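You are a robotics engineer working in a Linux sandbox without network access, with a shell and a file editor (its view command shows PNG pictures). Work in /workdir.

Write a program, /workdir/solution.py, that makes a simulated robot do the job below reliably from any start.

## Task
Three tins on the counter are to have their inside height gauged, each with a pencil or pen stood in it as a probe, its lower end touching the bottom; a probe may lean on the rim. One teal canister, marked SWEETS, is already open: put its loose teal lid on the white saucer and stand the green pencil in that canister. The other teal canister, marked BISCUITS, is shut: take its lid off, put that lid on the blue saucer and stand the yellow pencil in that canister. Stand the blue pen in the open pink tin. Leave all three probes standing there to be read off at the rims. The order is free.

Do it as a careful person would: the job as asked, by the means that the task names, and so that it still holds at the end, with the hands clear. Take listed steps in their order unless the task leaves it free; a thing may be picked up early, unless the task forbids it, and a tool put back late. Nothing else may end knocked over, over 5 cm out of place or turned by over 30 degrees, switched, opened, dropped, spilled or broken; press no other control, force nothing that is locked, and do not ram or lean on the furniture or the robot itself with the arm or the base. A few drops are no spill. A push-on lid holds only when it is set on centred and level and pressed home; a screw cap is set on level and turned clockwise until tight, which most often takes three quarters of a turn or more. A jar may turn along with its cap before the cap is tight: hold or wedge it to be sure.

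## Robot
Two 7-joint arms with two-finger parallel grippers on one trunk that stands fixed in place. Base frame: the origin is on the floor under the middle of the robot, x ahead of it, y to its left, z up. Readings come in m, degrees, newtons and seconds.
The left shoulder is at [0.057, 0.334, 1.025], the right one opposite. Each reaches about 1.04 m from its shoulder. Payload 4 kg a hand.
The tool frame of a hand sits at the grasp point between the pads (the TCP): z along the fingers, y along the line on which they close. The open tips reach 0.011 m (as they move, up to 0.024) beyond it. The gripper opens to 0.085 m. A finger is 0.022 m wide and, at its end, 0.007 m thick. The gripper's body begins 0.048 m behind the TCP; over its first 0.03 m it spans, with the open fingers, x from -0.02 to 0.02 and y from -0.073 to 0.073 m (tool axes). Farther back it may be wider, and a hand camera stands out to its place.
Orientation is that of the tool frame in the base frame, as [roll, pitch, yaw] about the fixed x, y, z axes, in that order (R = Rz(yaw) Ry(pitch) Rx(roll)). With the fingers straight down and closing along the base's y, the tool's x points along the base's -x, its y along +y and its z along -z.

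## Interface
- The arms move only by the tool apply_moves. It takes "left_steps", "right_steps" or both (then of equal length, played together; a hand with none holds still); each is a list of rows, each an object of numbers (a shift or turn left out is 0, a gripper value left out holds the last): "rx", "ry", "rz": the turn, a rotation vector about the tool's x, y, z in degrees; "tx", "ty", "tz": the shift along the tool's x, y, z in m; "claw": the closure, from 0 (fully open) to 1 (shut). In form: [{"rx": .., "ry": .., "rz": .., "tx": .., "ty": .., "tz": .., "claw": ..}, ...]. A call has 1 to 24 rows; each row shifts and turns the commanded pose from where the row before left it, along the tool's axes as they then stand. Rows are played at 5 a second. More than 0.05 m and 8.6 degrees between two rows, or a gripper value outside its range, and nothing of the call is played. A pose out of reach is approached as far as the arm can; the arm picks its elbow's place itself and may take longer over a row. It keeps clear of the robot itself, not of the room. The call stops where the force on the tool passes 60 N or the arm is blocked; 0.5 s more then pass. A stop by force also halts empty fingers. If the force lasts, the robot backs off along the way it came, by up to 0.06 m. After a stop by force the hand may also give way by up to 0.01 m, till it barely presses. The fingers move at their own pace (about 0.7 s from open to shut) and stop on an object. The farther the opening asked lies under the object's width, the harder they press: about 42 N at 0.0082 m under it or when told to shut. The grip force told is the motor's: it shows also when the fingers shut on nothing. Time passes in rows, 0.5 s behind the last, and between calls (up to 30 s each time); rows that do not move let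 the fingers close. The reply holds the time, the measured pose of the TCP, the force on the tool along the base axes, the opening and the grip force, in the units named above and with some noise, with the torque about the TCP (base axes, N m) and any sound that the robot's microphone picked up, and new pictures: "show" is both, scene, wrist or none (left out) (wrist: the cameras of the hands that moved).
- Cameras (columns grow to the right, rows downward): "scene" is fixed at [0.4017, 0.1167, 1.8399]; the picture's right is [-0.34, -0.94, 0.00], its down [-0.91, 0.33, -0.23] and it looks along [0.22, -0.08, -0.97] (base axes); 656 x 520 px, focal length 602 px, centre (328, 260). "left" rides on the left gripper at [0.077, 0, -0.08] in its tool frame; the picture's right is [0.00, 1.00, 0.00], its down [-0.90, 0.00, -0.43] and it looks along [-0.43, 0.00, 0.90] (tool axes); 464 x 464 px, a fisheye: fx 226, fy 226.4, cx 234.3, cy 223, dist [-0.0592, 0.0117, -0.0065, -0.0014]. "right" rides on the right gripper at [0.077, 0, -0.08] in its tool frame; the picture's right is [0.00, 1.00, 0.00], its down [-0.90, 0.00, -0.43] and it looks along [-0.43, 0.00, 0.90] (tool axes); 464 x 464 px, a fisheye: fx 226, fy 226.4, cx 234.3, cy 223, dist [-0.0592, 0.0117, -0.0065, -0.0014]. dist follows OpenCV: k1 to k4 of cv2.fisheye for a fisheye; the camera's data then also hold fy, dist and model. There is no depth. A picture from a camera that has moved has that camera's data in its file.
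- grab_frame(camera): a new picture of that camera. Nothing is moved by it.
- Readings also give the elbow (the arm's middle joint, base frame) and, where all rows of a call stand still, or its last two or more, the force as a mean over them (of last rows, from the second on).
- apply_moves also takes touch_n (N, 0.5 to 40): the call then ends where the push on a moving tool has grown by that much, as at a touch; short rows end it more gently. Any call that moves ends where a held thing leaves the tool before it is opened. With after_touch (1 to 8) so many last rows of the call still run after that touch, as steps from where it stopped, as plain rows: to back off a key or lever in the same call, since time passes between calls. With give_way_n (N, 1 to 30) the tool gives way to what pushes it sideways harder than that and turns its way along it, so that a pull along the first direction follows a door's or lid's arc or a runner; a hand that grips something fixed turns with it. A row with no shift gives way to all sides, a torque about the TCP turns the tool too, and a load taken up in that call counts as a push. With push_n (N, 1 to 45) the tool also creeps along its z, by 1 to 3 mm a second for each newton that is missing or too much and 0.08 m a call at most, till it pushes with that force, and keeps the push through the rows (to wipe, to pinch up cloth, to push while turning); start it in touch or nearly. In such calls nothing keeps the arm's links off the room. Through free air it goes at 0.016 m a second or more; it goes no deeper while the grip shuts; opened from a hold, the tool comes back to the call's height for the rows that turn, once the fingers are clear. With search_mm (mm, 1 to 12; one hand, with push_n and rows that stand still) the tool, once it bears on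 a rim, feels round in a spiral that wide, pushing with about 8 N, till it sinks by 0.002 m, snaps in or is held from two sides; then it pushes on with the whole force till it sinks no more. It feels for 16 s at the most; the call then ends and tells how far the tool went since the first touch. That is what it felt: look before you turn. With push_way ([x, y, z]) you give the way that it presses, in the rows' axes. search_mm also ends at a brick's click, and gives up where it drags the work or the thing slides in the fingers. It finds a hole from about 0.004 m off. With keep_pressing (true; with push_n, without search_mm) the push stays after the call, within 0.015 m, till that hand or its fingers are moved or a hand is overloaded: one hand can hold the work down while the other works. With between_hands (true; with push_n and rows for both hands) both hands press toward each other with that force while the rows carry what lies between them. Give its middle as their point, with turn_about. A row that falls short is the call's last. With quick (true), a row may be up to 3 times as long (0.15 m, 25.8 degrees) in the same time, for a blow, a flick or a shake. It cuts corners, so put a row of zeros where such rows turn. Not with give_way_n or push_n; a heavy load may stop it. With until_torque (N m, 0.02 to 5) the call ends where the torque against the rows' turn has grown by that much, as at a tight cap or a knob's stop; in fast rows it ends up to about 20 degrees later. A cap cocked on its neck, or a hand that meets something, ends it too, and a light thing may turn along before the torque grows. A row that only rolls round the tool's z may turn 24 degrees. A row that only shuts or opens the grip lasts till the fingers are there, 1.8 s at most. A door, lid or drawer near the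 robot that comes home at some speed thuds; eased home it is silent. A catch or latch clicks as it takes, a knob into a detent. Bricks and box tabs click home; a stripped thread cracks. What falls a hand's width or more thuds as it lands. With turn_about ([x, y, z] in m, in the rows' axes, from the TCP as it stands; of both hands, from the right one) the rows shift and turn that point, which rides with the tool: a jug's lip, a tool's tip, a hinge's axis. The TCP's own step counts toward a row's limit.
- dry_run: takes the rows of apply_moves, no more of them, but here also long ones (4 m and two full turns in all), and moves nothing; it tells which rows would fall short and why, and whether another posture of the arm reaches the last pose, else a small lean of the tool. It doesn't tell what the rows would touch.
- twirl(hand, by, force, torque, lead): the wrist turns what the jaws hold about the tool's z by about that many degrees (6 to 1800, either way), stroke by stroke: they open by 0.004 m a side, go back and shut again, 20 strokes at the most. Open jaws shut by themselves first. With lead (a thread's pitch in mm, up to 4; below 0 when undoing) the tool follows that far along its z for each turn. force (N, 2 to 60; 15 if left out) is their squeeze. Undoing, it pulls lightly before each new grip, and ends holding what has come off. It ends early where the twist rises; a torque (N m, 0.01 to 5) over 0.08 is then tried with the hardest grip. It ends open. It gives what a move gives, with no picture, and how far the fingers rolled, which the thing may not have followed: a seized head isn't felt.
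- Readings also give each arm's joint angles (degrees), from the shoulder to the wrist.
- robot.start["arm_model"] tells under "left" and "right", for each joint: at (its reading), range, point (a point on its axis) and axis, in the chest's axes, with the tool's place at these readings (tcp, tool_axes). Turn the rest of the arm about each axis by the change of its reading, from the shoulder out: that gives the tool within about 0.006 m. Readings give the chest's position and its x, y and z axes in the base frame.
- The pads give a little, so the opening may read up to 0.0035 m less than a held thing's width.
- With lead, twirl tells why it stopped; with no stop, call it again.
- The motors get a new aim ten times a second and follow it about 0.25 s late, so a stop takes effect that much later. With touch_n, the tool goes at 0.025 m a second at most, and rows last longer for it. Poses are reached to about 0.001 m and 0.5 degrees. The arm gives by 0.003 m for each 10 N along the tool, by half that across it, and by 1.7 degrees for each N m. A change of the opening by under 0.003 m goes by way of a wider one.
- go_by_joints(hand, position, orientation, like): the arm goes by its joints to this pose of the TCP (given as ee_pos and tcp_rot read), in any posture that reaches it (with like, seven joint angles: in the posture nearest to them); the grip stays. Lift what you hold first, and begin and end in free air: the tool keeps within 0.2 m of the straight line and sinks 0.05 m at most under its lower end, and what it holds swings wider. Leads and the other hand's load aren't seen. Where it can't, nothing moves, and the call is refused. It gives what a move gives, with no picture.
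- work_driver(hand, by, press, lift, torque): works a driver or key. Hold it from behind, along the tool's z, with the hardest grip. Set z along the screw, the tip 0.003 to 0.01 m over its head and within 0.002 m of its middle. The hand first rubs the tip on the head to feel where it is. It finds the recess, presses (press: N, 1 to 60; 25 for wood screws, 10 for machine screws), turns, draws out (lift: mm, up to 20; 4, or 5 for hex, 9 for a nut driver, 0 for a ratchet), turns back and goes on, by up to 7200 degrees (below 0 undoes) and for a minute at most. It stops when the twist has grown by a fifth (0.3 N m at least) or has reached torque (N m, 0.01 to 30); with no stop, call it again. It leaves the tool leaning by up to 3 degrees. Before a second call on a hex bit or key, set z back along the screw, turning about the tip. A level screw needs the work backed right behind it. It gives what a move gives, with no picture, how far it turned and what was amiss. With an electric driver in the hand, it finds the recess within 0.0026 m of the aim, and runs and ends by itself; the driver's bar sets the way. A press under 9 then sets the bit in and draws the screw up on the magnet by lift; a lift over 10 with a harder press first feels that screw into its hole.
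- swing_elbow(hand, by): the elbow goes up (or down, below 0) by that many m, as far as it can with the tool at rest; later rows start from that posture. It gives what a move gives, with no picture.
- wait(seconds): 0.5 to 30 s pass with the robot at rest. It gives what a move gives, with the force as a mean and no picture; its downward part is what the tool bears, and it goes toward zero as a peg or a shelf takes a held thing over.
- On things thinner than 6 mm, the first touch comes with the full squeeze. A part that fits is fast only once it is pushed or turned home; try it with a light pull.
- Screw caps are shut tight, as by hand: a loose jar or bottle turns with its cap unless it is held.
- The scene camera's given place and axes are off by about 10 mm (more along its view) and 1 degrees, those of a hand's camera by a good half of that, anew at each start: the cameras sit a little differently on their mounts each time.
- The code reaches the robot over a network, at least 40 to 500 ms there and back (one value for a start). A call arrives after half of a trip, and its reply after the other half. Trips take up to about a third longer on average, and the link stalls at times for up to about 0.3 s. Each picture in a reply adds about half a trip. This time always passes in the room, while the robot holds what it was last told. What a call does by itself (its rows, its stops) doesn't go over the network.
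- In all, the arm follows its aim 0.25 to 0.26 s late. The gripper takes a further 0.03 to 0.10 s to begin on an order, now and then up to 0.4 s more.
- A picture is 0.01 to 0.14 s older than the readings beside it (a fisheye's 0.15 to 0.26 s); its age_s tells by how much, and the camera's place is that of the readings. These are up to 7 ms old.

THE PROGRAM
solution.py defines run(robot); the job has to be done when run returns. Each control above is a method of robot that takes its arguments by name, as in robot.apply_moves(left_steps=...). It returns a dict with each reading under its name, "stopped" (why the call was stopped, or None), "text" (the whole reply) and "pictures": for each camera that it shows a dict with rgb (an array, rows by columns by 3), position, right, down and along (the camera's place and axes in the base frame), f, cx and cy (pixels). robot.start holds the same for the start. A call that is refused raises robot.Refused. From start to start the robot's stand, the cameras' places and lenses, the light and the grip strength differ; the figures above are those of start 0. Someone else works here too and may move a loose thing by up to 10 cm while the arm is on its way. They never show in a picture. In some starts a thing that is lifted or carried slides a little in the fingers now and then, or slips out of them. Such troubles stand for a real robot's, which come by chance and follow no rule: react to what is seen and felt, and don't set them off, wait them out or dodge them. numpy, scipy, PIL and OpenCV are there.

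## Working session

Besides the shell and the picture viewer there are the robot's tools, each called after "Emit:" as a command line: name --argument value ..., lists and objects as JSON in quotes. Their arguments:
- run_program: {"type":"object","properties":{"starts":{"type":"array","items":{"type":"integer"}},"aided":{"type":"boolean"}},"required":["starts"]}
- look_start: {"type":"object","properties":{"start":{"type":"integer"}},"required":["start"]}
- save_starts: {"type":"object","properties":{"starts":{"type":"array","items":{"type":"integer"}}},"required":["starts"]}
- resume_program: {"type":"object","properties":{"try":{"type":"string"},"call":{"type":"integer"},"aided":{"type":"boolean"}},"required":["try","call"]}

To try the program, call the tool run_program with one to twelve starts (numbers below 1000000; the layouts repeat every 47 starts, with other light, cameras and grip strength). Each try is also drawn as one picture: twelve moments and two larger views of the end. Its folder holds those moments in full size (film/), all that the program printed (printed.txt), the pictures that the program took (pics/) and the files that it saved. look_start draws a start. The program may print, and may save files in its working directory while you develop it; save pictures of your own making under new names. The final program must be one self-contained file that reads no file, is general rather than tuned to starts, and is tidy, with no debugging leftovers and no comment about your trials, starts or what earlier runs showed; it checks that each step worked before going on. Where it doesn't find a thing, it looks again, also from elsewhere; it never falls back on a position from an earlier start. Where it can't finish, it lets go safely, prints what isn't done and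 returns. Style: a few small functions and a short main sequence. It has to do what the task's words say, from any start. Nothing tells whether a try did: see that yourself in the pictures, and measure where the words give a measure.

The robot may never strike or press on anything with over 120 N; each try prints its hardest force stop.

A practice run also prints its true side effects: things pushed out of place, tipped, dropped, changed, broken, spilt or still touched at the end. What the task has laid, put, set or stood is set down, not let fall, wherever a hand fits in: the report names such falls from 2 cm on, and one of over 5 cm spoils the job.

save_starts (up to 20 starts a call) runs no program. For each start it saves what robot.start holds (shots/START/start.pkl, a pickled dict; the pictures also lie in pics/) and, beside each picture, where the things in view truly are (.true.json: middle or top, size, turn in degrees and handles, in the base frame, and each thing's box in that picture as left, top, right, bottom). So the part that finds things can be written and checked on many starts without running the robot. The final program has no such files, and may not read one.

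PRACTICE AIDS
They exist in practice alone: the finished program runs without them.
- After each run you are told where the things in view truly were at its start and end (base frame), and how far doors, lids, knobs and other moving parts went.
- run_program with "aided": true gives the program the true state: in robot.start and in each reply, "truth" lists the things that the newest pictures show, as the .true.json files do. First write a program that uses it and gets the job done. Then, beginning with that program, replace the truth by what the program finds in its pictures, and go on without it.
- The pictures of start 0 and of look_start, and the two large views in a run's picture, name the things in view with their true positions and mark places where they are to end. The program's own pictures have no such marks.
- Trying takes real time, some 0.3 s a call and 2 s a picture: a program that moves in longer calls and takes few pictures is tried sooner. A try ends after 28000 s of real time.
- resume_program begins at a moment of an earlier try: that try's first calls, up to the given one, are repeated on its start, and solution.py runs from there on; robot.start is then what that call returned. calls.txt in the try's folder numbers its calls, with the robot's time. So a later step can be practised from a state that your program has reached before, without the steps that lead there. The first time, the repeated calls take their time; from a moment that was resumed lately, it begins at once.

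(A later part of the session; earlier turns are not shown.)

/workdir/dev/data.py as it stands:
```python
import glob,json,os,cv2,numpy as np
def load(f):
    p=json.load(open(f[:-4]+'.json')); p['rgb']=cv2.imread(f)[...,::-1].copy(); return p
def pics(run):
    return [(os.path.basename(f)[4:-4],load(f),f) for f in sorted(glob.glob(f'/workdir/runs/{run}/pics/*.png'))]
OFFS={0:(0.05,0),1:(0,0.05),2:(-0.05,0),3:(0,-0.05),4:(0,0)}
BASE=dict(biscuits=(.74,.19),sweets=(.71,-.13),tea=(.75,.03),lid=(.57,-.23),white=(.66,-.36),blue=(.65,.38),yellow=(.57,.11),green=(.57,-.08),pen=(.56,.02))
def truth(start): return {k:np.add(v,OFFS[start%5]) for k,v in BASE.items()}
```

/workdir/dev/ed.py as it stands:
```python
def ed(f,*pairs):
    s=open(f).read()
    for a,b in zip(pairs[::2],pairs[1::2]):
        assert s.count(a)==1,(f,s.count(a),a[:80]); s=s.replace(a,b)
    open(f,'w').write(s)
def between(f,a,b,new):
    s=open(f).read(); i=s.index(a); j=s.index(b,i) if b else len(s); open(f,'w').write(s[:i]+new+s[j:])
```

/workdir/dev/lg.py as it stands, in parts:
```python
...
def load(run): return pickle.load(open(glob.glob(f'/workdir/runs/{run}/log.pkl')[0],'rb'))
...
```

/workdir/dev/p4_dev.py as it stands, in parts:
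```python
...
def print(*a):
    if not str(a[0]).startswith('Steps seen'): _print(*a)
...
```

Emit:
run_program --starts '[4,5,7,8,12,13,14,15,16,17]' --aided true

```text
start 4: the program ran to its end; ended at 439 s after 255 calls; force stops 0; side effects: none; picture: runs/014_start4/film.png
truly, at the start (base frame, m): canister middle [0.74, 0.19, 0.835], turned -90.0 degrees; pencil middle [0.57, 0.11, 0.764], turned 0.0 degrees; pencil middle [0.57, -0.08, 0.764], turned 0.0 degrees; jar top [0.71, -0.13, 0.764], turned -90.0 degrees; pen middle [0.56, 0.02, 0.765], turned 0.0 degrees; tea top [0.75, 0.03, 0.764], turned -90.0 degrees; lid middle [0.57, -0.23, 0.782], turned -90.0 degrees; saucer top [0.66, -0.36, 0.766], turned -90.0 degrees; lid middle [0.74, 0.19, 0.918], turned -90.0 degrees; saucer top [0.65, 0.38, 0.766], turned -90.0 degrees; canister middle [0.71, -0.13, 0.835], turned -90.0 degrees; saucer middle [0.65, 0.38, 0.77], turned -90.0 degrees; saucer middle [0.66, -0.36, 0.77], turned -90.0 degrees; tea tin middle [0.75, 0.03, 0.816], turned -90.0 degrees
truly, at the end (base frame, m): canister middle [0.74, 0.191, 0.835], turned -90.0 degrees; pencil middle [0.763, 0.186, 0.847], turned 164.0 degrees; jar top [0.74, 0.191, 0.764], turned -90.0 degrees; pencil middle [0.732, -0.124, 0.847], turned -162.0 degrees; jar top [0.71, -0.13, 0.764], turned -90.0 degrees; pen middle [0.768, 0.02, 0.832], turned 151.0 degrees; tea top [0.75, 0.03, 0.764], turned -90.0 degrees; lid middle [0.662, -0.361, 0.794], turned -105.0 degrees; saucer top [0.66, -0.36, 0.766], turned -90.0 degrees; lid middle [0.652, 0.38, 0.794], turned -74.0 degrees; saucer top [0.651, 0.38, 0.766], turned -90.0 degrees; open mango pouch middle [0.61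, 0.755, 0.768]; saucer middle [0.651, 0.38, 0.77], turned -90.0 degrees; saucer middle [0.66, -0.36, 0.77], turned -90.0 degrees
truly, parts that move: sealer timer dial turns from 0 (shut) to 180 (open) degrees: 0 at the start, 0 to 0 on the way, 0 at the end; sealer arm turns from -24 (shut) to 0 (open) degrees: -24 at the start, -24 to -24 on the way, -24 at the end; kitchen scale tare button slides from 0 (shut) to 2 (open) mm: -0 at the start, -0 to -0 on the way, -0 at the end; left stock cupboard door turns from 0 (shut) to 108 (open) degrees: 0 at the start, 0 to 0 on the way, 0 at the end
[54] SWEETS lid; [88] BISCUITS lid; [122] blue pen; [160] green pencil; [198] yellow pencil; Setback: the fingers missed the yellow pencil.
  [217] scene: yellow pencil jumped [ 42. -90.]
[217] yellow pencil; end [255] t=439 cpu=31

start 5: the program ran to its end; ended at 464 s after 288 calls; force stops 0; side effects: none; picture: runs/014_start5/film.png
truly, at the start (base frame, m): canister middle [0.79, 0.19, 0.835], turned -90.0 degrees; pencil middle [0.62, 0.11, 0.764], turned 0.0 degrees; pencil middle [0.62, -0.08, 0.764], turned 0.0 degrees; jar top [0.76, -0.13, 0.764], turned -90.0 degrees; pen middle [0.61, 0.02, 0.765], turned 0.0 degrees; tea top [0.8, 0.03, 0.764], turned -90.0 degrees; lid middle [0.62, -0.23, 0.782], turned -90.0 degrees; saucer top [0.71, -0.36, 0.766], turned -90.0 degrees; lid middle [0.79, 0.19, 0.918], turned -90.0 degrees; saucer top [0.7, 0.38, 0.766], turned -90.0 degrees; saucer middle [0.7, 0.38, 0.77], turned -90.0 degrees; canister middle [0.76, -0.13, 0.835], turned -90.0 degrees; tea tin middle [0.8, 0.03, 0.816], turned -90.0 degrees
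truly, at the end (base frame, m): canister middle [0.791, 0.191, 0.835], turned -90.0 degrees; pencil middle [0.814, 0.186, 0.847], turned 165.0 degrees; jar top [0.791, 0.191, 0.764], turned -90.0 degrees; pencil middle [0.783, -0.126, 0.847], turned -163.0 degrees; jar top [0.76, -0.13, 0.764], turned -90.0 degrees; pen middle [0.817, 0.02, 0.832], turned 155.0 degrees; tea top [0.8, 0.03, 0.764], turned -90.0 degrees; lid middle [0.713, -0.361, 0.794], turned -102.0 degrees; saucer top [0.71, -0.36, 0.766], turned -90.0 degrees; lid middle [0.701, 0.381, 0.794], turned -74.0 degrees; saucer top [0.7, 0.38, 0.766], turned -90.0 degrees; open mango pouch middle [0.66, 0.755, 0.768]
truly, parts that move: sealer timer dial turns from 0 (shut) to 180 (open) degrees: 0 at the start, 0 to 0 on the way, 0 at the end; sealer arm turns from -24 (shut) to 0 (open) degrees: -24 at the start, -24 to -24 on the way, -24 at the end; kitchen scale tare button slides from 0 (shut) to 2 (open) mm: -0 at the start, -0 to -0 on the way, -0 at the end; left stock cupboard door turns from 0 (shut) to 108 (open) degrees: 0 at the start, 0 to 0 on the way, 0 at the end
[54] SWEETS lid; [88] BISCUITS lid; [122] blue pen; [160] green pencil; Setback: the right arm has no way to its goal.
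[192] green pencil; Setback: the fingers missed the green pencil.
  [211] scene: green pencil jumped [63. -1.]
[211] green pencil; [249] yellow pencil; end [287] t=464 cpu=35

start 7: the program ran to its end; ended at 606 s after 354 calls; force stops 0; side effects: none; picture: runs/014_start7/film.png
truly, at the start (base frame, m): canister middle [0.69, 0.19, 0.835], turned -90.0 degrees; pencil middle [0.52, 0.11, 0.764], turned 0.0 degrees; pencil middle [0.52, -0.08, 0.764], turned 0.0 degrees; jar top [0.66, -0.13, 0.764], turned -90.0 degrees; pen middle [0.51, 0.02, 0.765], turned 0.0 degrees; tea top [0.7, 0.03, 0.764], turned -90.0 degrees; lid middle [0.52, -0.23, 0.782], turned -90.0 degrees; saucer top [0.61, -0.36, 0.766], turned -90.0 degrees; lid middle [0.69, 0.19, 0.918], turned -90.0 degrees; saucer top [0.6, 0.38, 0.766], turned -90.0 degrees; canister middle [0.66, -0.13, 0.835], turned -90.0 degrees; saucer middle [0.6, 0.38, 0.77], turned -90.0 degrees; tea tin middle [0.7, 0.03, 0.816], turned -90.0 degrees
truly, at the end (base frame, m): canister middle [0.69, 0.189, 0.835], turned -90.0 degrees; pencil middle [0.712, 0.184, 0.847], turned 167.0 degrees; jar top [0.69, 0.189, 0.764], turned -90.0 degrees; pencil middle [0.679, -0.121, 0.847], turned -163.0 degrees; jar top [0.66, -0.13, 0.764], turned -90.0 degrees; pen middle [0.715, 0.015, 0.832], turned 135.0 degrees; tea top [0.7, 0.03, 0.764], turned -90.0 degrees; lid middle [0.612, -0.362, 0.794], turned -105.0 degrees; saucer top [0.61, -0.36, 0.766], turned -90.0 degrees; lid middle [0.602, 0.38, 0.794], turned -69.0 degrees; saucer top [0.6, 0.38, 0.766], turned -90.0 degrees; open mango pouch middle [0.56, 0.755, 0.768]; saucer middle [0.6, 0.38, 0.77], turned -90.0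 degrees; kitchen scale tare button middle [0.746, 0.666, 0.779], slid to -0.0 (shut 0.0, open 0.002); saucer middle [0.61, -0.36, 0.77], turned -90.0 degrees; sealed nutmeg pouch middle [0.775, -0.585, 0.767]
truly, parts that move: sealer timer dial turns from 0 (shut) to 180 (open) degrees: 0 at the start, 0 to 0 on the way, 0 at the end; sealer arm turns from -24 (shut) to 0 (open) degrees: -24 at the start, -24 to -24 on the way, -24 at the end; kitchen scale tare button slides from 0 (shut) to 2 (open) mm: -0 at the start, -0 to -0 on the way, -0 at the end; left stock cupboard door turns from 0 (shut) to 108 (open) degrees: 0 at the start, 0 to 0 on the way, 0 at the end
[54] SWEETS lid; [88] BISCUITS lid; [122] blue pen; Setback: the blue pen slipped out of the fingers.
  [142] scene misses ['blue pen']
[152] blue pen; Setback: the blue pen slipped out of the fingers.
  [173] scene misses ['blue pen']
[183] blue pen; Setback: the blue pen has to be laid straight and taken by its end.
[221] blue pen;   [258] scene misses ['blue pen']
[265] green pencil;   [287] left: yellow pencil jumped [17.  4.]
  [287] in hand: [ 5. -0.  7.] 6.6 deg
  [303] scene: yellow pencil jumped [-17.  -2.]
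  [303] scene misses ['blue pen']
[310] yellow pencil;   [347] scene misses ['blue pen']
end [354] t=606 cpu=44

start 8: the program ran to its end; ended at 548 s after 327 calls; force stops 0; side effects: none; picture: runs/014_start8/film.png
truly, at the start (base frame, m): canister middle [0.74, 0.14, 0.835], turned -90.0 degrees; pencil middle [0.57, 0.06, 0.764], turned 0.0 degrees; pencil middle [0.57, -0.13, 0.764], turned 0.0 degrees; jar top [0.71, -0.18, 0.764], turned -90.0 degrees; pen middle [0.56, -0.03, 0.765], turned 0.0 degrees; tea top [0.75, -0.02, 0.764], turned -90.0 degrees; lid middle [0.57, -0.28, 0.782], turned -90.0 degrees; saucer top [0.66, -0.41, 0.766], turned -90.0 degrees; lid middle [0.74, 0.14, 0.918], turned -90.0 degrees; saucer top [0.65, 0.33, 0.766], turned -90.0 degrees; saucer middle [0.65, 0.33, 0.77], turned -90.0 degrees; canister middle [0.71, -0.18, 0.835], turned -90.0 degrees
truly, at the end (base frame, m): canister middle [0.739, 0.14, 0.835], turned -90.0 degrees; pencil middle [0.762, 0.135, 0.847], turned 169.0 degrees; pencil middle [0.732, -0.175, 0.847], turned -168.0 degrees; jar top [0.71, -0.18, 0.764], turned -90.0 degrees; pen middle [0.765, -0.003, 0.832], turned -137.0 degrees; tea top [0.75, -0.02, 0.764], turned -90.0 degrees; lid middle [0.661, -0.41, 0.794], turned -101.0 degrees; saucer top [0.66, -0.41, 0.766], turned -90.0 degrees; lid middle [0.652, 0.331, 0.794], turned -74.0 degrees; saucer top [0.65, 0.33, 0.766], turned -90.0 degrees; open mango pouch middle [0.61, 0.705, 0.768]; saucer middle [0.66, -0.41, 0.77], turned -90.0 degrees
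truly, parts that move: kitchen scale tare button slides from 0 (shut) to 2 (open) mm: -0 at the start, -0 to -0 on the way, -0 at the end; sealer timer dial turns from 0 (shut) to 180 (open) degrees: 0 at the start, 0 to 0 on the way, 0 at the end; sealer arm turns from -24 (shut) to 0 (open) degrees: -24 at the start, -24 to -24 on the way, -24 at the end; left stock cupboard door turns from 0 (shut) to 108 (open) degrees: 0 at the start, 0 to 0 on the way, 0 at the end
[54] SWEETS lid; [88] BISCUITS lid; [122] blue pen; Setback: the blue pen slipped out of the fingers.
  [142] scene misses ['blue pen']
[152] blue pen; Setback: the blue pen slipped out of the fingers.
  [172] scene misses ['blue pen']
[182] blue pen;   [198] right: yellow pencil jumped [25. -2.]
  [203] left: yellow pencil jumped [-25.   3.]
[220] green pencil; Setback: the right arm has no way to its goal.
[253] green pencil;   [274] in hand: [1. 0. 6.] 4.8 deg
[290] yellow pencil;   [316] touch -5.0 mm yellow pencil
end [327] t=548 cpu=37

start 12: the program ran to its end; ended at 421 s after 234 calls; force stops 0; side effects: none; picture: runs/014_start12/film.png
truly, at the start (base frame, m): canister middle [0.69, 0.19, 0.835], turned -90.0 degrees; pencil middle [0.52, 0.11, 0.764], turned 0.0 degrees; pencil middle [0.52, -0.08, 0.764], turned 0.0 degrees; jar top [0.66, -0.13, 0.764], turned -90.0 degrees; pen middle [0.51, 0.02, 0.765], turned 0.0 degrees; tea top [0.7, 0.03, 0.764], turned -90.0 degrees; lid middle [0.52, -0.23, 0.782], turned -90.0 degrees; saucer top [0.61, -0.36, 0.766], turned -90.0 degrees; lid middle [0.69, 0.19, 0.918], turned -90.0 degrees; saucer top [0.6, 0.38, 0.766], turned -90.0 degrees; saucer middle [0.6, 0.38, 0.77], turned -90.0 degrees; canister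 middle [0.66, -0.13, 0.835], turned -90.0 degrees; tea tin middle [0.7, 0.03, 0.816], turned -90.0 degrees; sealer timer dial middle [0.781, 0.27, 0.788], turned to 0.0 degrees (shut 0.0, open 180.0); saucer middle [0.61, -0.36, 0.77], turned -90.0 degrees; sponge middle [0.76, 0.43, 0.776]
truly, at the end (base frame, m): canister middle [0.691, 0.191, 0.835], turned -90.0 degrees; pencil middle [0.714, 0.185, 0.847], turned 167.0 degrees; jar top [0.691, 0.191, 0.764], turned -90.0 degrees; pencil middle [0.681, -0.124, 0.847], turned -162.0 degrees; jar top [0.66, -0.13, 0.764], turned -90.0 degrees; pen middle [0.715, 0.014, 0.832], turned 142.0 degrees; tea top [0.7, 0.03, 0.764], turned -90.0 degrees; lid middle [0.614, -0.363, 0.794], turned -105.0 degrees; saucer top [0.61, -0.36, 0.766], turned -90.0 degrees; lid middle [0.602, 0.379, 0.794], turned -72.0 degrees; saucer top [0.6, 0.38, 0.766], turned -90.0 degrees; saucer middle [0.6, 0.38, 0.77], turned -90.0 degrees; kitchen scale tare button middle [0.746, 0.666, 0.779], slid to -0.0 (shut 0.0, open 0.002); saucer middle [0.61, -0.36, 0.77], turned -90.0 degrees; sealed nutmeg pouch middle [0.775, -0.585, 0.767]
truly, parts that move: sealer timer dial turns from 0 (shut) to 180 (open) degrees: 0 at the start, 0 to 0 on the way, 0 at the end; sealer arm turns from -24 (shut) to 0 (open) degrees: -24 at the start, -24 to -24 on the way, -24 at the end; kitchen scale tare button slides from 0 (shut) to 2 (open) mm: -0 at the start, -0 to -0 on the way, -0 at the end; left stock cupboard door turns from 0 (shut) to 108 (open) degrees: 0 at the start, 0 to 0 on the way, 0 at the end
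[54] SWEETS lid; [88] BISCUITS lid;   [91] left: green pencil jumped [19.  0.]
  [122] scene: green pencil jumped [-19.  -0.]
[122] blue pen; [159] green pencil;   [181] in hand: [3. 0. 6.] 6.3 deg
[197] yellow pencil; end [234] t=420 cpu=26

start 13: the program ran to its end; ended at 473 s after 271 calls; force stops 0; side effects: none; picture: runs/014_start13/film.png
truly, at the start (base frame, m): canister middle [0.74, 0.14, 0.835], turned -90.0 degrees; pencil middle [0.57, 0.06, 0.764], turned 0.0 degrees; pencil middle [0.57, -0.13, 0.764], turned 0.0 degrees; jar top [0.71, -0.18, 0.764], turned -90.0 degrees; pen middle [0.56, -0.03, 0.765], turned 0.0 degrees; tea top [0.75, -0.02, 0.764], turned -90.0 degrees; lid middle [0.57, -0.28, 0.782], turned -90.0 degrees; saucer top [0.66, -0.41, 0.766], turned -90.0 degrees; lid middle [0.74, 0.14, 0.918], turned -90.0 degrees; saucer top [0.65, 0.33, 0.766], turned -90.0 degrees; canister middle [0.71, -0.18, 0.835], turned -90.0 degrees; saucer middle [0.65, 0.33, 0.77], turned -90.0 degrees
truly, at the end (base frame, m): canister middle [0.74, 0.14, 0.835], turned -90.0 degrees; pencil middle [0.767, 0.136, 0.848], turned 161.0 degrees; jar top [0.74, 0.14, 0.764], turned -90.0 degrees; pencil middle [0.734, -0.176, 0.847], turned -164.0 degrees; jar top [0.71, -0.18, 0.764], turned -90.0 degrees; pen middle [0.766, -0.005, 0.831], turned -128.0 degrees; tea top [0.75, -0.02, 0.764], turned -90.0 degrees; lid middle [0.663, -0.413, 0.794], turned -103.0 degrees; saucer top [0.66, -0.41, 0.766], turned -90.0 degrees; lid middle [0.65, 0.331, 0.794], turned -74.0 degrees; saucer top [0.65, 0.33, 0.766], turned -90.0 degrees; saucer middle [0.66, -0.41, 0.77], turned -90.0 degrees
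truly, parts that move: sealer timer dial turns from 0 (shut) to 180 (open) degrees: 0 at the start, 0 to 0 on the way, 0 at the end; sealer arm turns from -24 (shut) to 0 (open) degrees: -24 at the start, -24 to -24 on the way, -24 at the end; kitchen scale tare button slides from 0 (shut) to 2 (open) mm: -0 at the start, -0 to -0 on the way, -0 at the end; left stock cupboard door turns from 0 (shut) to 108 (open) degrees: 0 at the start, 0 to 0 on the way, 0 at the end
[54] SWEETS lid; [88] BISCUITS lid; [123] blue pen; [161] green pencil; Setback: the right arm has no way to its goal.
  [191] scene misses ['green pencil']
[198] green pencil; [234] yellow pencil; end [271] t=473 cpu=31

start 14: the program ran to its end; ended at 417 s after 235 calls; force stops 0; side effects: none; picture: runs/014_start14/film.png
truly, at the start (base frame, m): canister middle [0.74, 0.19, 0.835], turned -90.0 degrees; pencil middle [0.57, 0.11, 0.764], turned 0.0 degrees; pencil middle [0.57, -0.08, 0.764], turned 0.0 degrees; jar top [0.71, -0.13, 0.764], turned -90.0 degrees; pen middle [0.56, 0.02, 0.765], turned 0.0 degrees; tea top [0.75, 0.03, 0.764], turned -90.0 degrees; lid middle [0.57, -0.23, 0.782], turned -90.0 degrees; saucer top [0.66, -0.36, 0.766], turned -90.0 degrees; lid middle [0.74, 0.19, 0.918], turned -90.0 degrees; saucer top [0.65, 0.38, 0.766], turned -90.0 degrees; canister middle [0.71, -0.13, 0.835], turned -90.0 degrees
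truly, at the end (base frame, m): canister middle [0.74, 0.19, 0.835], turned -90.0 degrees; pencil middle [0.762, 0.186, 0.847], turned 164.0 degrees; jar top [0.74, 0.19, 0.764], turned -90.0 degrees; pencil middle [0.732, -0.125, 0.847], turned -168.0 degrees; jar top [0.71, -0.13, 0.764], turned -90.0 degrees; pen middle [0.766, 0.019, 0.832], turned 153.0 degrees; tea top [0.75, 0.03, 0.764], turned -90.0 degrees; lid middle [0.662, -0.362, 0.794], turned -105.0 degrees; saucer top [0.66, -0.36, 0.766], turned -90.0 degrees; lid middle [0.65, 0.382, 0.794], turned -73.0 degrees; saucer top [0.65, 0.38, 0.766], turned -90.0 degrees; open mango pouch middle [0.61, 0.755, 0.768]; saucer middle [0.65, 0.38, 0.77], turned -90.0 degrees; saucer middle [0.66, -0.36, 0.77], turned -90.0 degrees
truly, parts that move: sealer timer dial turns from 0 (shut) to 180 (open) degrees: 0 at the start, 0 to 0 on the way, 0 at the end; sealer arm turns from -24 (shut) to 0 (open) degrees: -24 at the start, -24 to -24 on the way, -24 at the end; kitchen scale tare button slides from 0 (shut) to 2 (open) mm: -0 at the start, -0 to -0 on the way, -0 at the end; left stock cupboard door turns from 0 (shut) to 108 (open) degrees: 0 at the start, 0 to 0 on the way, 0 at the end
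[54] SWEETS lid; [88] BISCUITS lid; [122] blue pen; [160] green pencil;   [182] left: yellow pencil jumped [23.  1.]
  [198] scene: yellow pencil jumped [-22.   0.]
[198] yellow pencil; end [235] t=417 cpu=29

start 15: the program ran to its end; ended at 444 s after 268 calls; force stops 0; side effects: none; picture: runs/014_start15/film.png
truly, at the start (base frame, m): canister middle [0.79, 0.19, 0.835], turned -90.0 degrees; pencil middle [0.62, 0.11, 0.764], turned 0.0 degrees; jar top [0.79, 0.19, 0.764], turned -90.0 degrees; pencil middle [0.62, -0.08, 0.764], turned 0.0 degrees; jar top [0.76, -0.13, 0.764], turned -90.0 degrees; pen middle [0.61, 0.02, 0.765], turned 0.0 degrees; tea top [0.8, 0.03, 0.764], turned -90.0 degrees; lid middle [0.62, -0.23, 0.782], turned -90.0 degrees; saucer top [0.71, -0.36, 0.766], turned -90.0 degrees; lid middle [0.79, 0.19, 0.918], turned -90.0 degrees; saucer top [0.7, 0.38, 0.766], turned -90.0 degrees; canister middle [0.76, -0.13, 0.835], turned -90.0 degrees
truly, at the end (base frame, m): canister middle [0.79, 0.191, 0.835], turned -90.0 degrees; pencil middle [0.814, 0.187, 0.847], turned 161.0 degrees; jar top [0.79, 0.191, 0.764], turned -90.0 degrees; pencil middle [0.781, -0.123, 0.847], turned -163.0 degrees; jar top [0.76, -0.13, 0.764], turned -90.0 degrees; pen middle [0.815, 0.018, 0.831], turned 155.0 degrees; tea top [0.8, 0.03, 0.764], turned -90.0 degrees; lid middle [0.714, -0.362, 0.794], turned -103.0 degrees; saucer top [0.71, -0.36, 0.766], turned -90.0 degrees; lid middle [0.7, 0.382, 0.794], turned -75.0 degrees; saucer top [0.7, 0.38, 0.766], turned -90.0 degrees; open mango pouch middle [0.66, 0.755, 0.768]
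truly, parts that move: sealer timer dial turns from 0 (shut) to 180 (open) degrees: 0 at the start, 0 to 0 on the way, 0 at the end; sealer arm turns from -24 (shut) to 0 (open) degrees: -24 at the start, -24 to -24 on the way, -24 at the end; kitchen scale tare button slides from 0 (shut) to 2 (open) mm: -0 at the start, -0 to -0 on the way, -0 at the end; left stock cupboard door turns from 0 (shut) to 108 (open) degrees: 0 at the start, 0 to 0 on the way, 0 at the end
[54] SWEETS lid; [88] BISCUITS lid; [122] blue pen; [160] green pencil; Setback: the right arm has no way to its goal.
[193] green pencil;   [230] scene: yellow pencil jumped [-23.  -0.]
[230] yellow pencil; end [268] t=444 cpu=34

start 16: the program ran to its end; ended at 463 s after 266 calls; force stops 0; side effects: none; picture: runs/014_start16/film.png
truly, at the start (base frame, m): canister middle [0.74, 0.24, 0.835], turned -90.0 degrees; pencil middle [0.57, 0.16, 0.764], turned 0.0 degrees; jar top [0.74, 0.24, 0.764], turned -90.0 degrees; pencil middle [0.57, -0.03, 0.764], turned 0.0 degrees; jar top [0.71, -0.08, 0.764], turned -90.0 degrees; pen middle [0.56, 0.07, 0.765], turned 0.0 degrees; tea top [0.75, 0.08, 0.764], turned -90.0 degrees; lid middle [0.57, -0.18, 0.782], turned -90.0 degrees; saucer top [0.66, -0.31, 0.766], turned -90.0 degrees; lid middle [0.74, 0.24, 0.918], turned -90.0 degrees; saucer top [0.65, 0.43, 0.766], turned -90.0 degrees; canister middle [0.71, -0.08, 0.835], turned -90.0 degrees; saucer middle [0.65, 0.43, 0.77], turned -90.0 degrees; saucer middle [0.66, -0.31, 0.77], turned -90.0 degrees; tea tin middle [0.75, 0.08, 0.816], turned -90.0 degrees
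truly, at the end (base frame, m): canister middle [0.74, 0.24, 0.835], turned -90.0 degrees; pencil middle [0.764, 0.236, 0.848], turned 170.0 degrees; jar top [0.74, 0.24, 0.764], turned -90.0 degrees; pencil middle [0.73, -0.071, 0.847], turned -162.0 degrees; jar top [0.71, -0.08, 0.764], turned -90.0 degrees; pen middle [0.765, 0.065, 0.832], turned 136.0 degrees; tea top [0.75, 0.08, 0.764], turned -90.0 degrees; lid middle [0.663, -0.311, 0.794], turned -104.0 degrees; saucer top [0.66, -0.31, 0.766], turned -90.0 degrees; lid middle [0.649, 0.431, 0.794], turned -73.0 degrees; saucer top [0.65, 0.43, 0.766], turned -90.0 degrees; saucer middle [0.65, 0.43, 0.77], turned -90.0 degrees; open mango pouch middle [0.61, 0.805, 0.768]
truly, parts that move: sealer timer dial turns from 0 (shut) to 180 (open) degrees: 0 at the start, 0 to 0 on the way, 0 at the end; sealer arm turns from -24 (shut) to 0 (open) degrees: -24 at the start, -24 to -24 on the way, -24 at the end; kitchen scale tare button slides from 0 (shut) to 2 (open) mm: -0 at the start, -0 to -0 on the way, -0 at the end; left stock cupboard door turns from 0 (shut) to 108 (open) degrees: 0 at the start, 0 to 0 on the way, 0 at the end
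[54] SWEETS lid; [88] BISCUITS lid; [122] blue pen; Setback: the blue pen slipped out of the fingers.
  [144] scene misses ['blue pen']
[154] blue pen; [190] green pencil; [228] yellow pencil; end [266] t=463 cpu=33

start 17: the program ran to its end; ended at 529 s after 285 calls; force stops 0; side effects: none; picture: runs/014_start17/film.png
truly, at the start (base frame, m): canister middle [0.69, 0.19, 0.835], turned -90.0 degrees; pencil middle [0.52, 0.11, 0.764], turned 0.0 degrees; pencil middle [0.52, -0.08, 0.764], turned 0.0 degrees; jar top [0.66, -0.13, 0.764], turned -90.0 degrees; pen middle [0.51, 0.02, 0.765], turned 0.0 degrees; tea top [0.7, 0.03, 0.764], turned -90.0 degrees; lid middle [0.52, -0.23, 0.782], turned -90.0 degrees; saucer top [0.61, -0.36, 0.766], turned -90.0 degrees; lid middle [0.69, 0.19, 0.918], turned -90.0 degrees; saucer top [0.6, 0.38, 0.766], turned -90.0 degrees; saucer middle [0.6, 0.38, 0.77], turned -90.0 degrees; canister middle [0.66, -0.13, 0.835], turned -90.0 degrees; sealer timer dial middle [0.781, 0.27, 0.788], turned to 0.0 degrees (shut 0.0, open 180.0); tea tin middle [0.7, 0.03, 0.816], turned -90.0 degrees; sponge middle [0.76, 0.43, 0.776]
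truly, at the end (base frame, m): canister middle [0.69, 0.19, 0.835], turned -90.0 degrees; pencil middle [0.714, 0.188, 0.848], turned 168.0 degrees; jar top [0.69, 0.19, 0.764], turned -90.0 degrees; pencil middle [0.683, -0.127, 0.847], turned -161.0 degrees; jar top [0.66, -0.13, 0.764], turned -90.0 degrees; pen middle [0.715, 0.014, 0.831], turned 141.0 degrees; tea top [0.7, 0.03, 0.764], turned -90.0 degrees; lid middle [0.611, -0.361, 0.794], turned -106.0 degrees; saucer top [0.61, -0.36, 0.766], turned -90.0 degrees; lid middle [0.601, 0.379, 0.794], turned -72.0 degrees; saucer top [0.6, 0.38, 0.766], turned -90.0 degrees; saucer middle [0.6, 0.38, 0.77], turned -90.0 degrees; saucer middle [0.61, -0.36, 0.77], turned -90.0 degrees; sealed nutmeg pouch middle [0.775, -0.585, 0.767]
truly, parts that move: sealer timer dial turns from 0 (shut) to 180 (open) degrees: 0 at the start, 0 to 0 on the way, 0 at the end; sealer arm turns from -24 (shut) to 0 (open) degrees: -24 at the start, -24 to -24 on the way, -24 at the end; kitchen scale tare button slides from 0 (shut) to 2 (open) mm: -0 at the start, -0 to -0 on the way, -0 at the end; left stock cupboard door turns from 0 (shut) to 108 (open) degrees: 0 at the start, 0 to 0 on the way, 0 at the end
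[54] SWEETS lid; [88] BISCUITS lid; [122] blue pen; [159] green pencil; Setback: the green pencil slipped out of the fingers.
  [181] scene misses ['green pencil']
[191] green pencil; [228] yellow pencil; Setback: the fingers missed the yellow pencil.
  [247] scene: yellow pencil jumped [ 33. -61.]
[247] yellow pencil; end [285] t=529 cpu=34
```

```bash
cd /workdir/dev; cp core.py core_v2.py
F(){ python3 lg.py $1 $2 $3 | grep -v seen | cut -c1-200; echo; }; F 014_start5 162 186; F 014_start13 174 184;  F 014_start8 238 246
```

```text
162 r [24] t 253.6 [ 0.548 -0.08   0.895] [-180   15 -180] w 0.0847 F [-0.4, 0.5, 0.3] J [  7  39 -40  93  44  51 116]  
163 r [1] t 254.4 [ 0.549 -0.08   0.856] [-180   15  180] w 0.0847 F [-0.7, 0.3, 0.1] J [  9  42 -36  95  47  46 112]  
164 grab_frame {'camera': 'right'} 
165 r [1] t 256.4 [ 0.548 -0.08   0.856] [-180   15  180] w 0.03 F [0.3, 1.2, -0.1] J [  9  42 -36  96  47  46 111]  
167 r [5] t 258.0 [ 0.554 -0.073  0.811] [ 180   15 -180] w 0.03 F [0.3, -0.7, -0.1] J [ 11  46 -33  96  51  41 108]  
168 r [1] t 258.8 [ 0.553 -0.075  0.811] [-180   15  180] w 0.03 F [-0.1, 0.3, 0.5] J [ 12  46 -33  96  51  42 108]  
169 r [5, 3] t 260.4 [ 0.553 -0.077  0.794] [180  15 180] w 0.03 F [0.0, 0.2, 0.4] J [ 12  47 -31  97  53  39 105]  
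170 r [17, 2.5] t 263.4 [ 0.553 -0.075  0.786] [180  15 180] w 0.03 F [-0.4, 0.0, 0.9] J [ 12  48 -31  97  55  38 104] stopped in row 13 (right hand): the force on the t 
   ('touch', 170, np.float64(-0.00032922932682355466), None, None)
171 r [1] t 264.2 [ 0.553 -0.075  0.787] [180  15 180] w 0.03 F [0.5, 0.4, 0.5] J [ 12  48 -31  97  54  38 104]  
172 r [1] t 265.4 [ 0.553 -0.075  0.787] [180  15 180] w 0.0074 F [0.7, 0.4, 0.4] J [ 12  48 -31  97  55  38 104]  
173 r [4] t 266.8 [ 0.553 -0.076  0.806] [180  15 180] w 0.0074 F [-0.4, -0.8, -0.1] J [ 11  46 -33  97  53  41 106]  
175 r [24] t 272.2 [ 0.63  -0.092  0.946] [-158  -54  -12] w 0.0074 F [-0.5, -0.2, 0.2] J [ 28  30   1 121 160  29 175]  
176 r [4] t 273.6 [ 0.622 -0.075  0.947] [180 -60  17] w 0.0074 F [0.4, -1.3, 0.4] J [ 42  32  16 124 169  34 176]  
177 grab_frame {'camera': 'right'} 
178 dry (row 7: joint 5, 7 at its end (1 is at the shoulder); short by 0.032 m and 2.0 degrees; another posture of the arm reaches the last pose)
179 dry (row 2: joint 5, 7 at its end (1 is at the shoulder); short by 0.002 m and 4.0 degrees; another posture of the arm reaches the last pose)
180 dry (row 3: joint 5, 7 at its end (1 is at the shoulder); short by 0.005 m and 4.0 degrees; another posture of the arm reaches the last pose)
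182 r [24] t 279.9 [ 0.559 -0.062  0.815] [-176   18 -163] w 0.0074 F [-0.1, -0.6, 0.0] J [ 69  56  64 100 116 -45  35]  
183 r [4] t 281.3 [ 0.56  -0.04   0.813] [180  15 180] w 0.0074 F [0.0, -0.3, -0.3] J [ 70  59  66  93 118 -53  12]  
184 r [1] t 282.1 [ 0.559 -0.041  0.812] [ 180   16 -180] w 0.0074 F [0.0, 0.3, -0.2] J [ 70  59  66  94 118 -52  13]  
185 r [5, 3] t 283.6 [ 0.559 -0.04   0.794] [-180   15 -180] w 0.0074 F [0.0, -0.7, -0.2] J [ 70  61  65  94 116 -51  14]  
186 r [20, 2.5] t 286.1 [ 0.56  -0.041  0.786] [-180   15  180] w 0.0074 F [-0.5, 0.1, 0.3] J [ 69  61  64  94 116 -51  14] stopped in row 9 (right hand): the force on the to 
   ('touch', 186, np.float64(-0.0001000000002420176), 'green pencil', (array([-0.064,  0.   ,  0.041]), array([-0.965, -0.   ,  0.264])))

174 r [4] t 289.4 [ 0.499 -0.128  0.807] [ 180   15 -180] w 0.0074 F [0.6, -0.4, -0.5] J [  8  39 -30 111  56  32 101]  
176 r [24] t 295.0 [ 0.573 -0.144  0.945] [-158  -54  -14] w 0.0074 F [0.4, -0.2, -0.1] J [ 23  25  -4 134 159  38 176]  
177 r [3] t 296.2 [ 0.566 -0.13   0.948] [179 -61  14] w 0.0074 F [0.5, 0.1, -0.8] J [ 43  27  18 137 168  42 176]  
178 grab_frame {'camera': 'right'} 
179 dry (row 5: joint 5, 7 at its end (1 is at the shoulder); short by 0.01 m and 2.0 degrees; another posture of the arm reaches the last pose)
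180 dry (row 2: joint 5, 7 at its end (1 is at the shoulder); short by 0.003 m and 4.0 degrees; another posture of the arm reaches the last pose)
181 dry (row 3: joint 5, 7 at its end (1 is at the shoulder); short by 0.006 m and 4.0 degrees; another posture of the arm reaches the last pose)
183 r [24] t 302.7 [ 0.521 -0.147  0.817] [-163   20 -129] w 0.0 F [-1.9, 0.6, -0.1] J [ 44  34  25 122 100  -7 101] stopped in row 21 (right hand): the held thing lef 
184 r [1] t 304.0 [ 0.521 -0.148  0.817] [-163   20 -129] w 0.03 F [-1.2, 1.0, 0.2] J [ 44  34  24 122 100  -6 101]  

238 dry (row 6: joint 5, 7 at its end (1 is at the shoulder); short by 0.009 m and 2.0 degrees; another posture of the arm reaches the last pose)
239 dry (row 2: joint 5, 7 at its end (1 is at the shoulder); short by 0.004 m and 5.0 degrees; another posture of the arm reaches the last pose)
240 dry (row 3: joint 5, 7 at its end (1 is at the shoulder); short by 0.006 m and 5.0 degrees; another posture of the arm reaches the last pose)
242 r [24] t 396.5 [ 0.507 -0.11   0.814] [-176   18 -164] w 0.0075 F [-0.3, 0.8, 0.8] J [ 20  36 -16 112  49  25 120]  
243 r [3] t 397.7 [ 0.506 -0.091  0.812] [-180   15  180] w 0.0075 F [-0.7, 0.4, -0.2] J [ 21  38 -18 106  40  31 112]  
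244 r [1] t 398.5 [ 0.506 -0.089  0.812] [-180   15 -180] w 0.0075 F [-0.3, 0.5, -0.2] J [ 22  38 -17 106  40  31 112]  
245 r [5, 3] t 400.1 [ 0.506 -0.089  0.795] [-180   15 -180] w 0.0075 F [-0.4, 0.6, -0.1] J [ 23  40 -15 107  42  28 110]  
246 r [20, 2.5] t 403.1 [ 0.507 -0.088  0.787] [-180   15 -180] w 0.0075 F [0.8, 0.0, 1.0] J [ 23  41 -15 107  43  27 109] stopped in row 12 (right hand): the force on the t 
   ('touch', 246, np.float64(-5.164735080720462e-07), 'green pencil', (array([-0.065, -0.   ,  0.04 ]), array([-0.967, -0.   ,  0.255])))
```

```bash
cd /workdir/dev; cat > slips.py <<'E'
import sys,glob,os
from lg import *
for g in sys.argv[1:]:
  for p in sorted(glob.glob('../runs/'+g)):
    run=os.path.basename(p); L=[e for e in load(run) if e[0]=='call']; held=None; gf=[]
    for i,e in enumerate(L):
        if e[2]!='apply_moves': continue
        side='left' if 'left_steps' in e[3] else 'right'; r=e[4]; w=r[side+'_width']
        if held is None and r[side+'_gripper_force']>15 and w>.004: held=(side,w,r['t'],r[side+'_gripper_force'],r[side+'_ee_pos'],r[side+'_tcp_rot']); gf.append(r[side+'_gripper_force'])
        elif held and side==held[0]:
            if w<held[1]/2 or 'left the tool' in (r['stopped'] or ''):
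                T=next(x[4].get('truth') for x in L[i:] if x[2]=='grab_frame') or []
                k='pen' if held[1]>.009 else 'pencil'
                print(run,e[1],side[0],'w',held[1],'F',held[3],'dt',round(r['t']-held[2],1),'at',np.round(r[side+'_ee_pos'],2),np.round(r[side+'_tcp_rot']),(r['stopped'] or '')[11:17],'->',[(t['centre'],t['yaw']) for t in T if t['name']==k and t['centre'][2]<.8 and t['yaw']!=0]); held=None
            elif r[side+'_gripper_force']<15: held=None
    if not len(sys.argv)>5: print('   ',run,'grip',np.round(np.mean(gf),1),len(gf))
E
python3 slips.py '013_*' '014_*'
```

```text
013_start0 248 l w 0.0077 F 41.4 dt 8.5 at [0.62 0.11 0.95] [-180.  -61.  -11.]  -> [([0.701, 0.09, 0.764], 174.0)]
013_start0 306 l w 0.0077 F 41.8 dt 1.4 at [0.57 0.12 0.81] [180.  15. 176.]  -> [([0.642, 0.113, 0.764], -4.0)]
013_start0 336 l w 0.0075 F 41.9 dt 5.1 at [0.63 0.18 0.84] [142.   1.  82.] row 15 -> [([0.645, 0.118, 0.764], -61.0)]
    013_start0 grip 41.8 9
    013_start2 grip 43.6 5
    013_start3 grip 43.0 5
    013_start6 grip 36.7 5
    014_start12 grip 23.7 5
014_start13 183 r w 0.0074 F 21.9 dt 14.8 at [ 0.52 -0.15  0.82] [-163.   20. -129.] row 21 -> [([0.592, -0.111, 0.764], 68.0)]
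    014_start13 grip 21.9 6
    014_start14 grip 27.9 5
    014_start15 grip 23.6 6
014_start16 137 l w 0.012 F 34.7 dt 3.8 at [0.51 0.04 0.81] [-161.   17. -140.] row 8  -> [([0.557, 0.067, 0.765], 10.0)]
    014_start16 grip 34.8 6
014_start17 174 r w 0.0076 F 25.7 dt 6.6 at [ 0.5  -0.03  0.88] [140. -13.  91.] row 20 -> [([0.533, -0.069, 0.764], -55.0)]
    014_start17 grip 25.9 6
    014_start4 grip 41.8 5
    014_start5 grip 28.8 6
014_start7 135 l w 0.0119 F 36.9 dt 1.4 at [0.46 0.02 0.81] [-180.   15.  180.]  -> []
014_start7 167 l w 0.012 F 36.7 dt 6.8 at [0.51 0.02 0.92] [179. -63. -25.]  -> [([0.59, 0.044, 0.766], 159.0)]
    014_start7 grip 36.8 8
014_start8 135 r w 0.0119 F 32.9 dt 1.4 at [ 0.51 -0.03  0.81] [-180.   15.  180.]  -> []
014_start8 165 r w 0.0101 F 32.7 dt 1.4 at [ 0.51 -0.03  0.81] [-180.   15.  179.]  -> []
    014_start8 grip 32.8 8
```

```bash
cd /workdir; ls; ls dev; wc -l dev/p*.py; cat dev/p2_move.py
```

```text
dev
pics
runs
shots
solution.py
start0
build.py
cal.pkl
cam.py
cam2.py
core.py
core_v1.py
core_v2.py
crops.py
data.py
ed.py
ev.pkl
ev.py
head.py
lg.py
m0.png
m12.png
m6.png
mont.py
p1_old.py
p1_see.py
p2_move.py
p3_job.py
p4_dev.py
slips.py
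t_cal.py
t_col.py
t_see.py
t_strip.py
w.png
z.png
  272 dev/p1_old.py
  334 dev/p1_see.py
  174 dev/p2_move.py
  388 dev/p3_job.py
   54 dev/p4_dev.py
 1222 total


# ---------------------------------------------------------------- moving

REACH, WRIST_BEHIND_TCP = 0.725, 0.31
FULL_OPENING, FINGER_ROOM = 0.085, 0.022
EASY_POSTURE = [-45, 22, -15, 80, 5, 70, 45]
FINGERTIP_CORNERS = np.array([[0.011, 0, 0.024], [-0.011, 0, 0.024]])


@dataclass
class Pose:
    at: np.ndarray
    axes: np.ndarray

    def outer(self, points):
        """Points in tool axes, in the base frame."""
        return self.at + points @ self.axes.T

    def inner(self, points):
        """Points of the base frame, in tool axes."""
        return (points - self.at) @ self.axes

    def shifted(self, by):
        return Pose(self.at + by, self.axes)


@dataclass
class Load:
    """A held thing: the tool's pose and the opening when it was taken, and how it lies in tool axes."""
    thing: object
    taken: Pose
    width: float
    at: np.ndarray
    way: np.ndarray


def bearing(v):
    return np.degrees(np.arctan2(v[1], v[0]))


def turn_z(degrees):
    return Rotation.from_euler("z", degrees, degrees=True).as_matrix()


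def pointing(heading, tilt, roll=0.0):
    """Tool axes for fingers tilted from straight down toward a heading; with no roll the camera is on top."""
    return Rotation.from_euler("ZYZ", [heading, 180 - tilt, 180 + roll], degrees=True).as_matrix()


def aimed(axes, point, place):
    """The pose that brings a point given in tool axes to a place."""
    return Pose(place - axes @ point, axes)


def glide(start, goal, step=0.03, pivot=np.zeros(3), long_way=False):
    """Poses up to the goal: the pivot (in tool axes) goes straight while the fingers swing over and twist."""
    across = np.cross(start.axes[:, 2], goal.axes[:, 2])
    swing = unit(across) * np.arctan2(np.linalg.norm(across), start.axes[:, 2] @ goal.axes[:, 2])
    twist = bearing(goal.axes[:, 0] @ Rotation.from_rotvec(swing).as_matrix() @ start.axes)
    twist -= 360 * np.sign(twist) * long_way
    begin, end = start.outer(pivot), goal.outer(pivot)
    count = int(max(np.linalg.norm(end - begin) / step, np.hypot(np.degrees(np.linalg.norm(swing)), twist) / 8)) + 1
    return [aimed(Rotation.from_rotvec(swing * u).as_matrix() @ start.axes @ turn_z(twist * u), pivot,
                  begin + u * (end - begin)) for u in np.arange(1, count + 1) / count]


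def rows_through(poses):
    return [dict(zip(("tx", "ty", "tz", "rx", "ry", "rz"), map(float, [
        *a.inner(b.at), *Rotation.from_matrix(a.axes.T @ b.axes).as_rotvec(degrees=True)]))) for a, b in pairwise(poses)]


def hand_balls(opening):
    """Balls (x, y, z, radius) in tool axes that cover the gripper, its camera and the wrist."""
    y = opening / 2
    finger = [(0.006, y + 0.004, 0.018, 0.006), (-0.006, y + 0.004, 0.018, 0.006), (0, y + 0.005, 0.002, 0.011),
              (0, y + 0.012, -0.022, 0.017), (0, 0.04 + y / 3, -0.055, 0.021)]
    body = [(0, 0, -0.075, 0.035), (0, 0, -0.115, 0.05), (0, 0, -0.17, 0.05), (0, 0, -0.24, 0.055), (0, 0, -0.31, 0.06),
            (0.07, 0, -0.095, 0.035), (0.05, 0, -0.17, 0.04), (-0.05, 0, -0.12, 0.028)]
    return np.vstack([finger, np.multiply(finger, (1, -1, 1, 1)), body])


def needed_lift(pose, balls, obstacles, margin, floor=-np.inf):
    """How far the tool has to rise for its balls to clear the floor and the column under each obstacle ball."""
    centres, radii = pose.outer(balls[:, :3]), balls[:, 3]
    gaps = np.maximum(apart(centres[:, None], obstacles[:, :3]) - obstacles[:, 3], 0)
    overlap = (radii[:, None] + margin) ** 2 - gaps ** 2
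    tops = np.where(overlap > 0, obstacles[:, 2] + obstacles[:, 3] + np.sqrt(np.abs(overlap)), -np.inf)
    return max(np.max(np.maximum(tops.max(axis=1, initial=-np.inf), floor + radii) - centres[:, 2]), 0)


class Hand:
    def __init__(self, robot, side):
        self.robot, self.side, self.outward = robot, side, 1 if side == "left" else -1
        self.shoulder = np.array([0.057, 0.334 * self.outward, 1.025])
        self.reading, self.load = robot.start, None

    @property
    def pose(self):
        turn = Rotation.from_euler("xyz", self.reading[f"{self.side}_tcp_rot"], degrees=True)
        return Pose(np.array(self.reading[f"{self.side}_ee_pos"]), turn.as_matrix())

    @property
    def width(self):
        return self.reading[f"{self.side}_width"]

    def heading(self, place):
        return bearing(place - self.shoulder)

    def reaches(self, pose):
        return np.linalg.norm(pose.outer(-WRIST_BEHIND_TCP * UP) - self.shoulder) < REACH

    def balls(self):
        balls = hand_balls(self.width)
        if not self.load:
            return balls
        held = self.load.thing.balls()
        return np.vstack([balls, np.column_stack([self.load.taken.inner(held[:, :3]), held[:, 3]])])

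    def play(self, rows, **options):
        self.reading = self.robot.apply_moves(**{f"{self.side}_steps": rows}, **options)
        if self.load and (self.width < self.load.width / 2 or "left the tool" in (self.reading["stopped"] or "")):
            lost = self.load.thing
            lost.at = None
            self.open(lost.width + FINGER_ROOM)
            raise Setback(f"the {lost.name} slipped out of the fingers")

    def can_follow(self, poses):
        some = [poses[k] for k in np.unique(np.linspace(0, len(poses) - 1, 24).astype(int))]
        reply = self.robot.dry_run(**{f"{self.side}_steps": rows_through([self.pose, *some])})
        return "fall short" not in reply["text"]

    def follow(self, poses, **options):
        """Plays the poses in turn; tells whether a touch that was asked for ended the move."""
        while poses:
            poses = glide(self.pose, poses[0], 0.048) + poses[1:]
            now, poses = poses[:24], poses[24:]
            self.play(rows_through([self.pose, *now]), **options)
            if self.reading["stopped"] and options:
                return True
            if (self.reading["stopped"] or np.linalg.norm(self.pose.at - now[-1].at) > 0.015
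                    or Rotation.from_matrix(self.pose.axes.T @ now[-1].axes).magnitude() > 0.1):
                raise Setback(f"the {self.side} hand did not get through: {self.reading['stopped'] or 'out of reach'}")
        return False

    def move(self, goal, step=0.03, pivot=np.zeros(3), **options):
        return self.follow(glide(self.pose, goal, step, pivot), **options)

    def touch_down(self, goal, slack):
        """Sinks straight to the goal and a little past it, until it touches; gives its height over the goal."""
        self.move(goal.shifted(min(0.035, self.pose.at[2] - goal.at[2]) * UP), 0.02)
        if not self.move(goal.shifted(0.008 * UP), 0.004, touch_n=3):
            self.move(goal.shifted(-slack * UP), 0.001, touch_n=2.5)
        return self.pose.at[2] - goal.at[2]

    def unwind(self, pose):
        """Goes to a pose by the joints, which takes out the odd postures that straight moves drift into."""
        with suppress(self.robot.Refused):
            self.reading = self.robot.go_by_joints(
                hand=self.side, position=pose.at.tolist(), like=EASY_POSTURE,
                orientation=Rotation.from_matrix(pose.axes).as_euler("xyz", degrees=True).tolist())

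    def open(self, opening):
        self.load = None
        self.play([{"claw": 1 - opening / FULL_OPENING}])

    def take(self, thing):
        self.play([{"claw": 1}])
        if abs(self.width - thing.width) > 0.004:
            self.open(thing.width + FINGER_ROOM)
            raise Setback(f"the fingers missed the {thing.name}")
        taken = self.pose.shifted(self.pose.axes[:, 1] * self.pose.inner(thing.at)[1])
        way = unit(getattr(thing, "way", -UP) @ taken.axes * (1, 0, 1))
        self.load = Load(thing, taken, self.width, taken.inner(thing.at), way)
```

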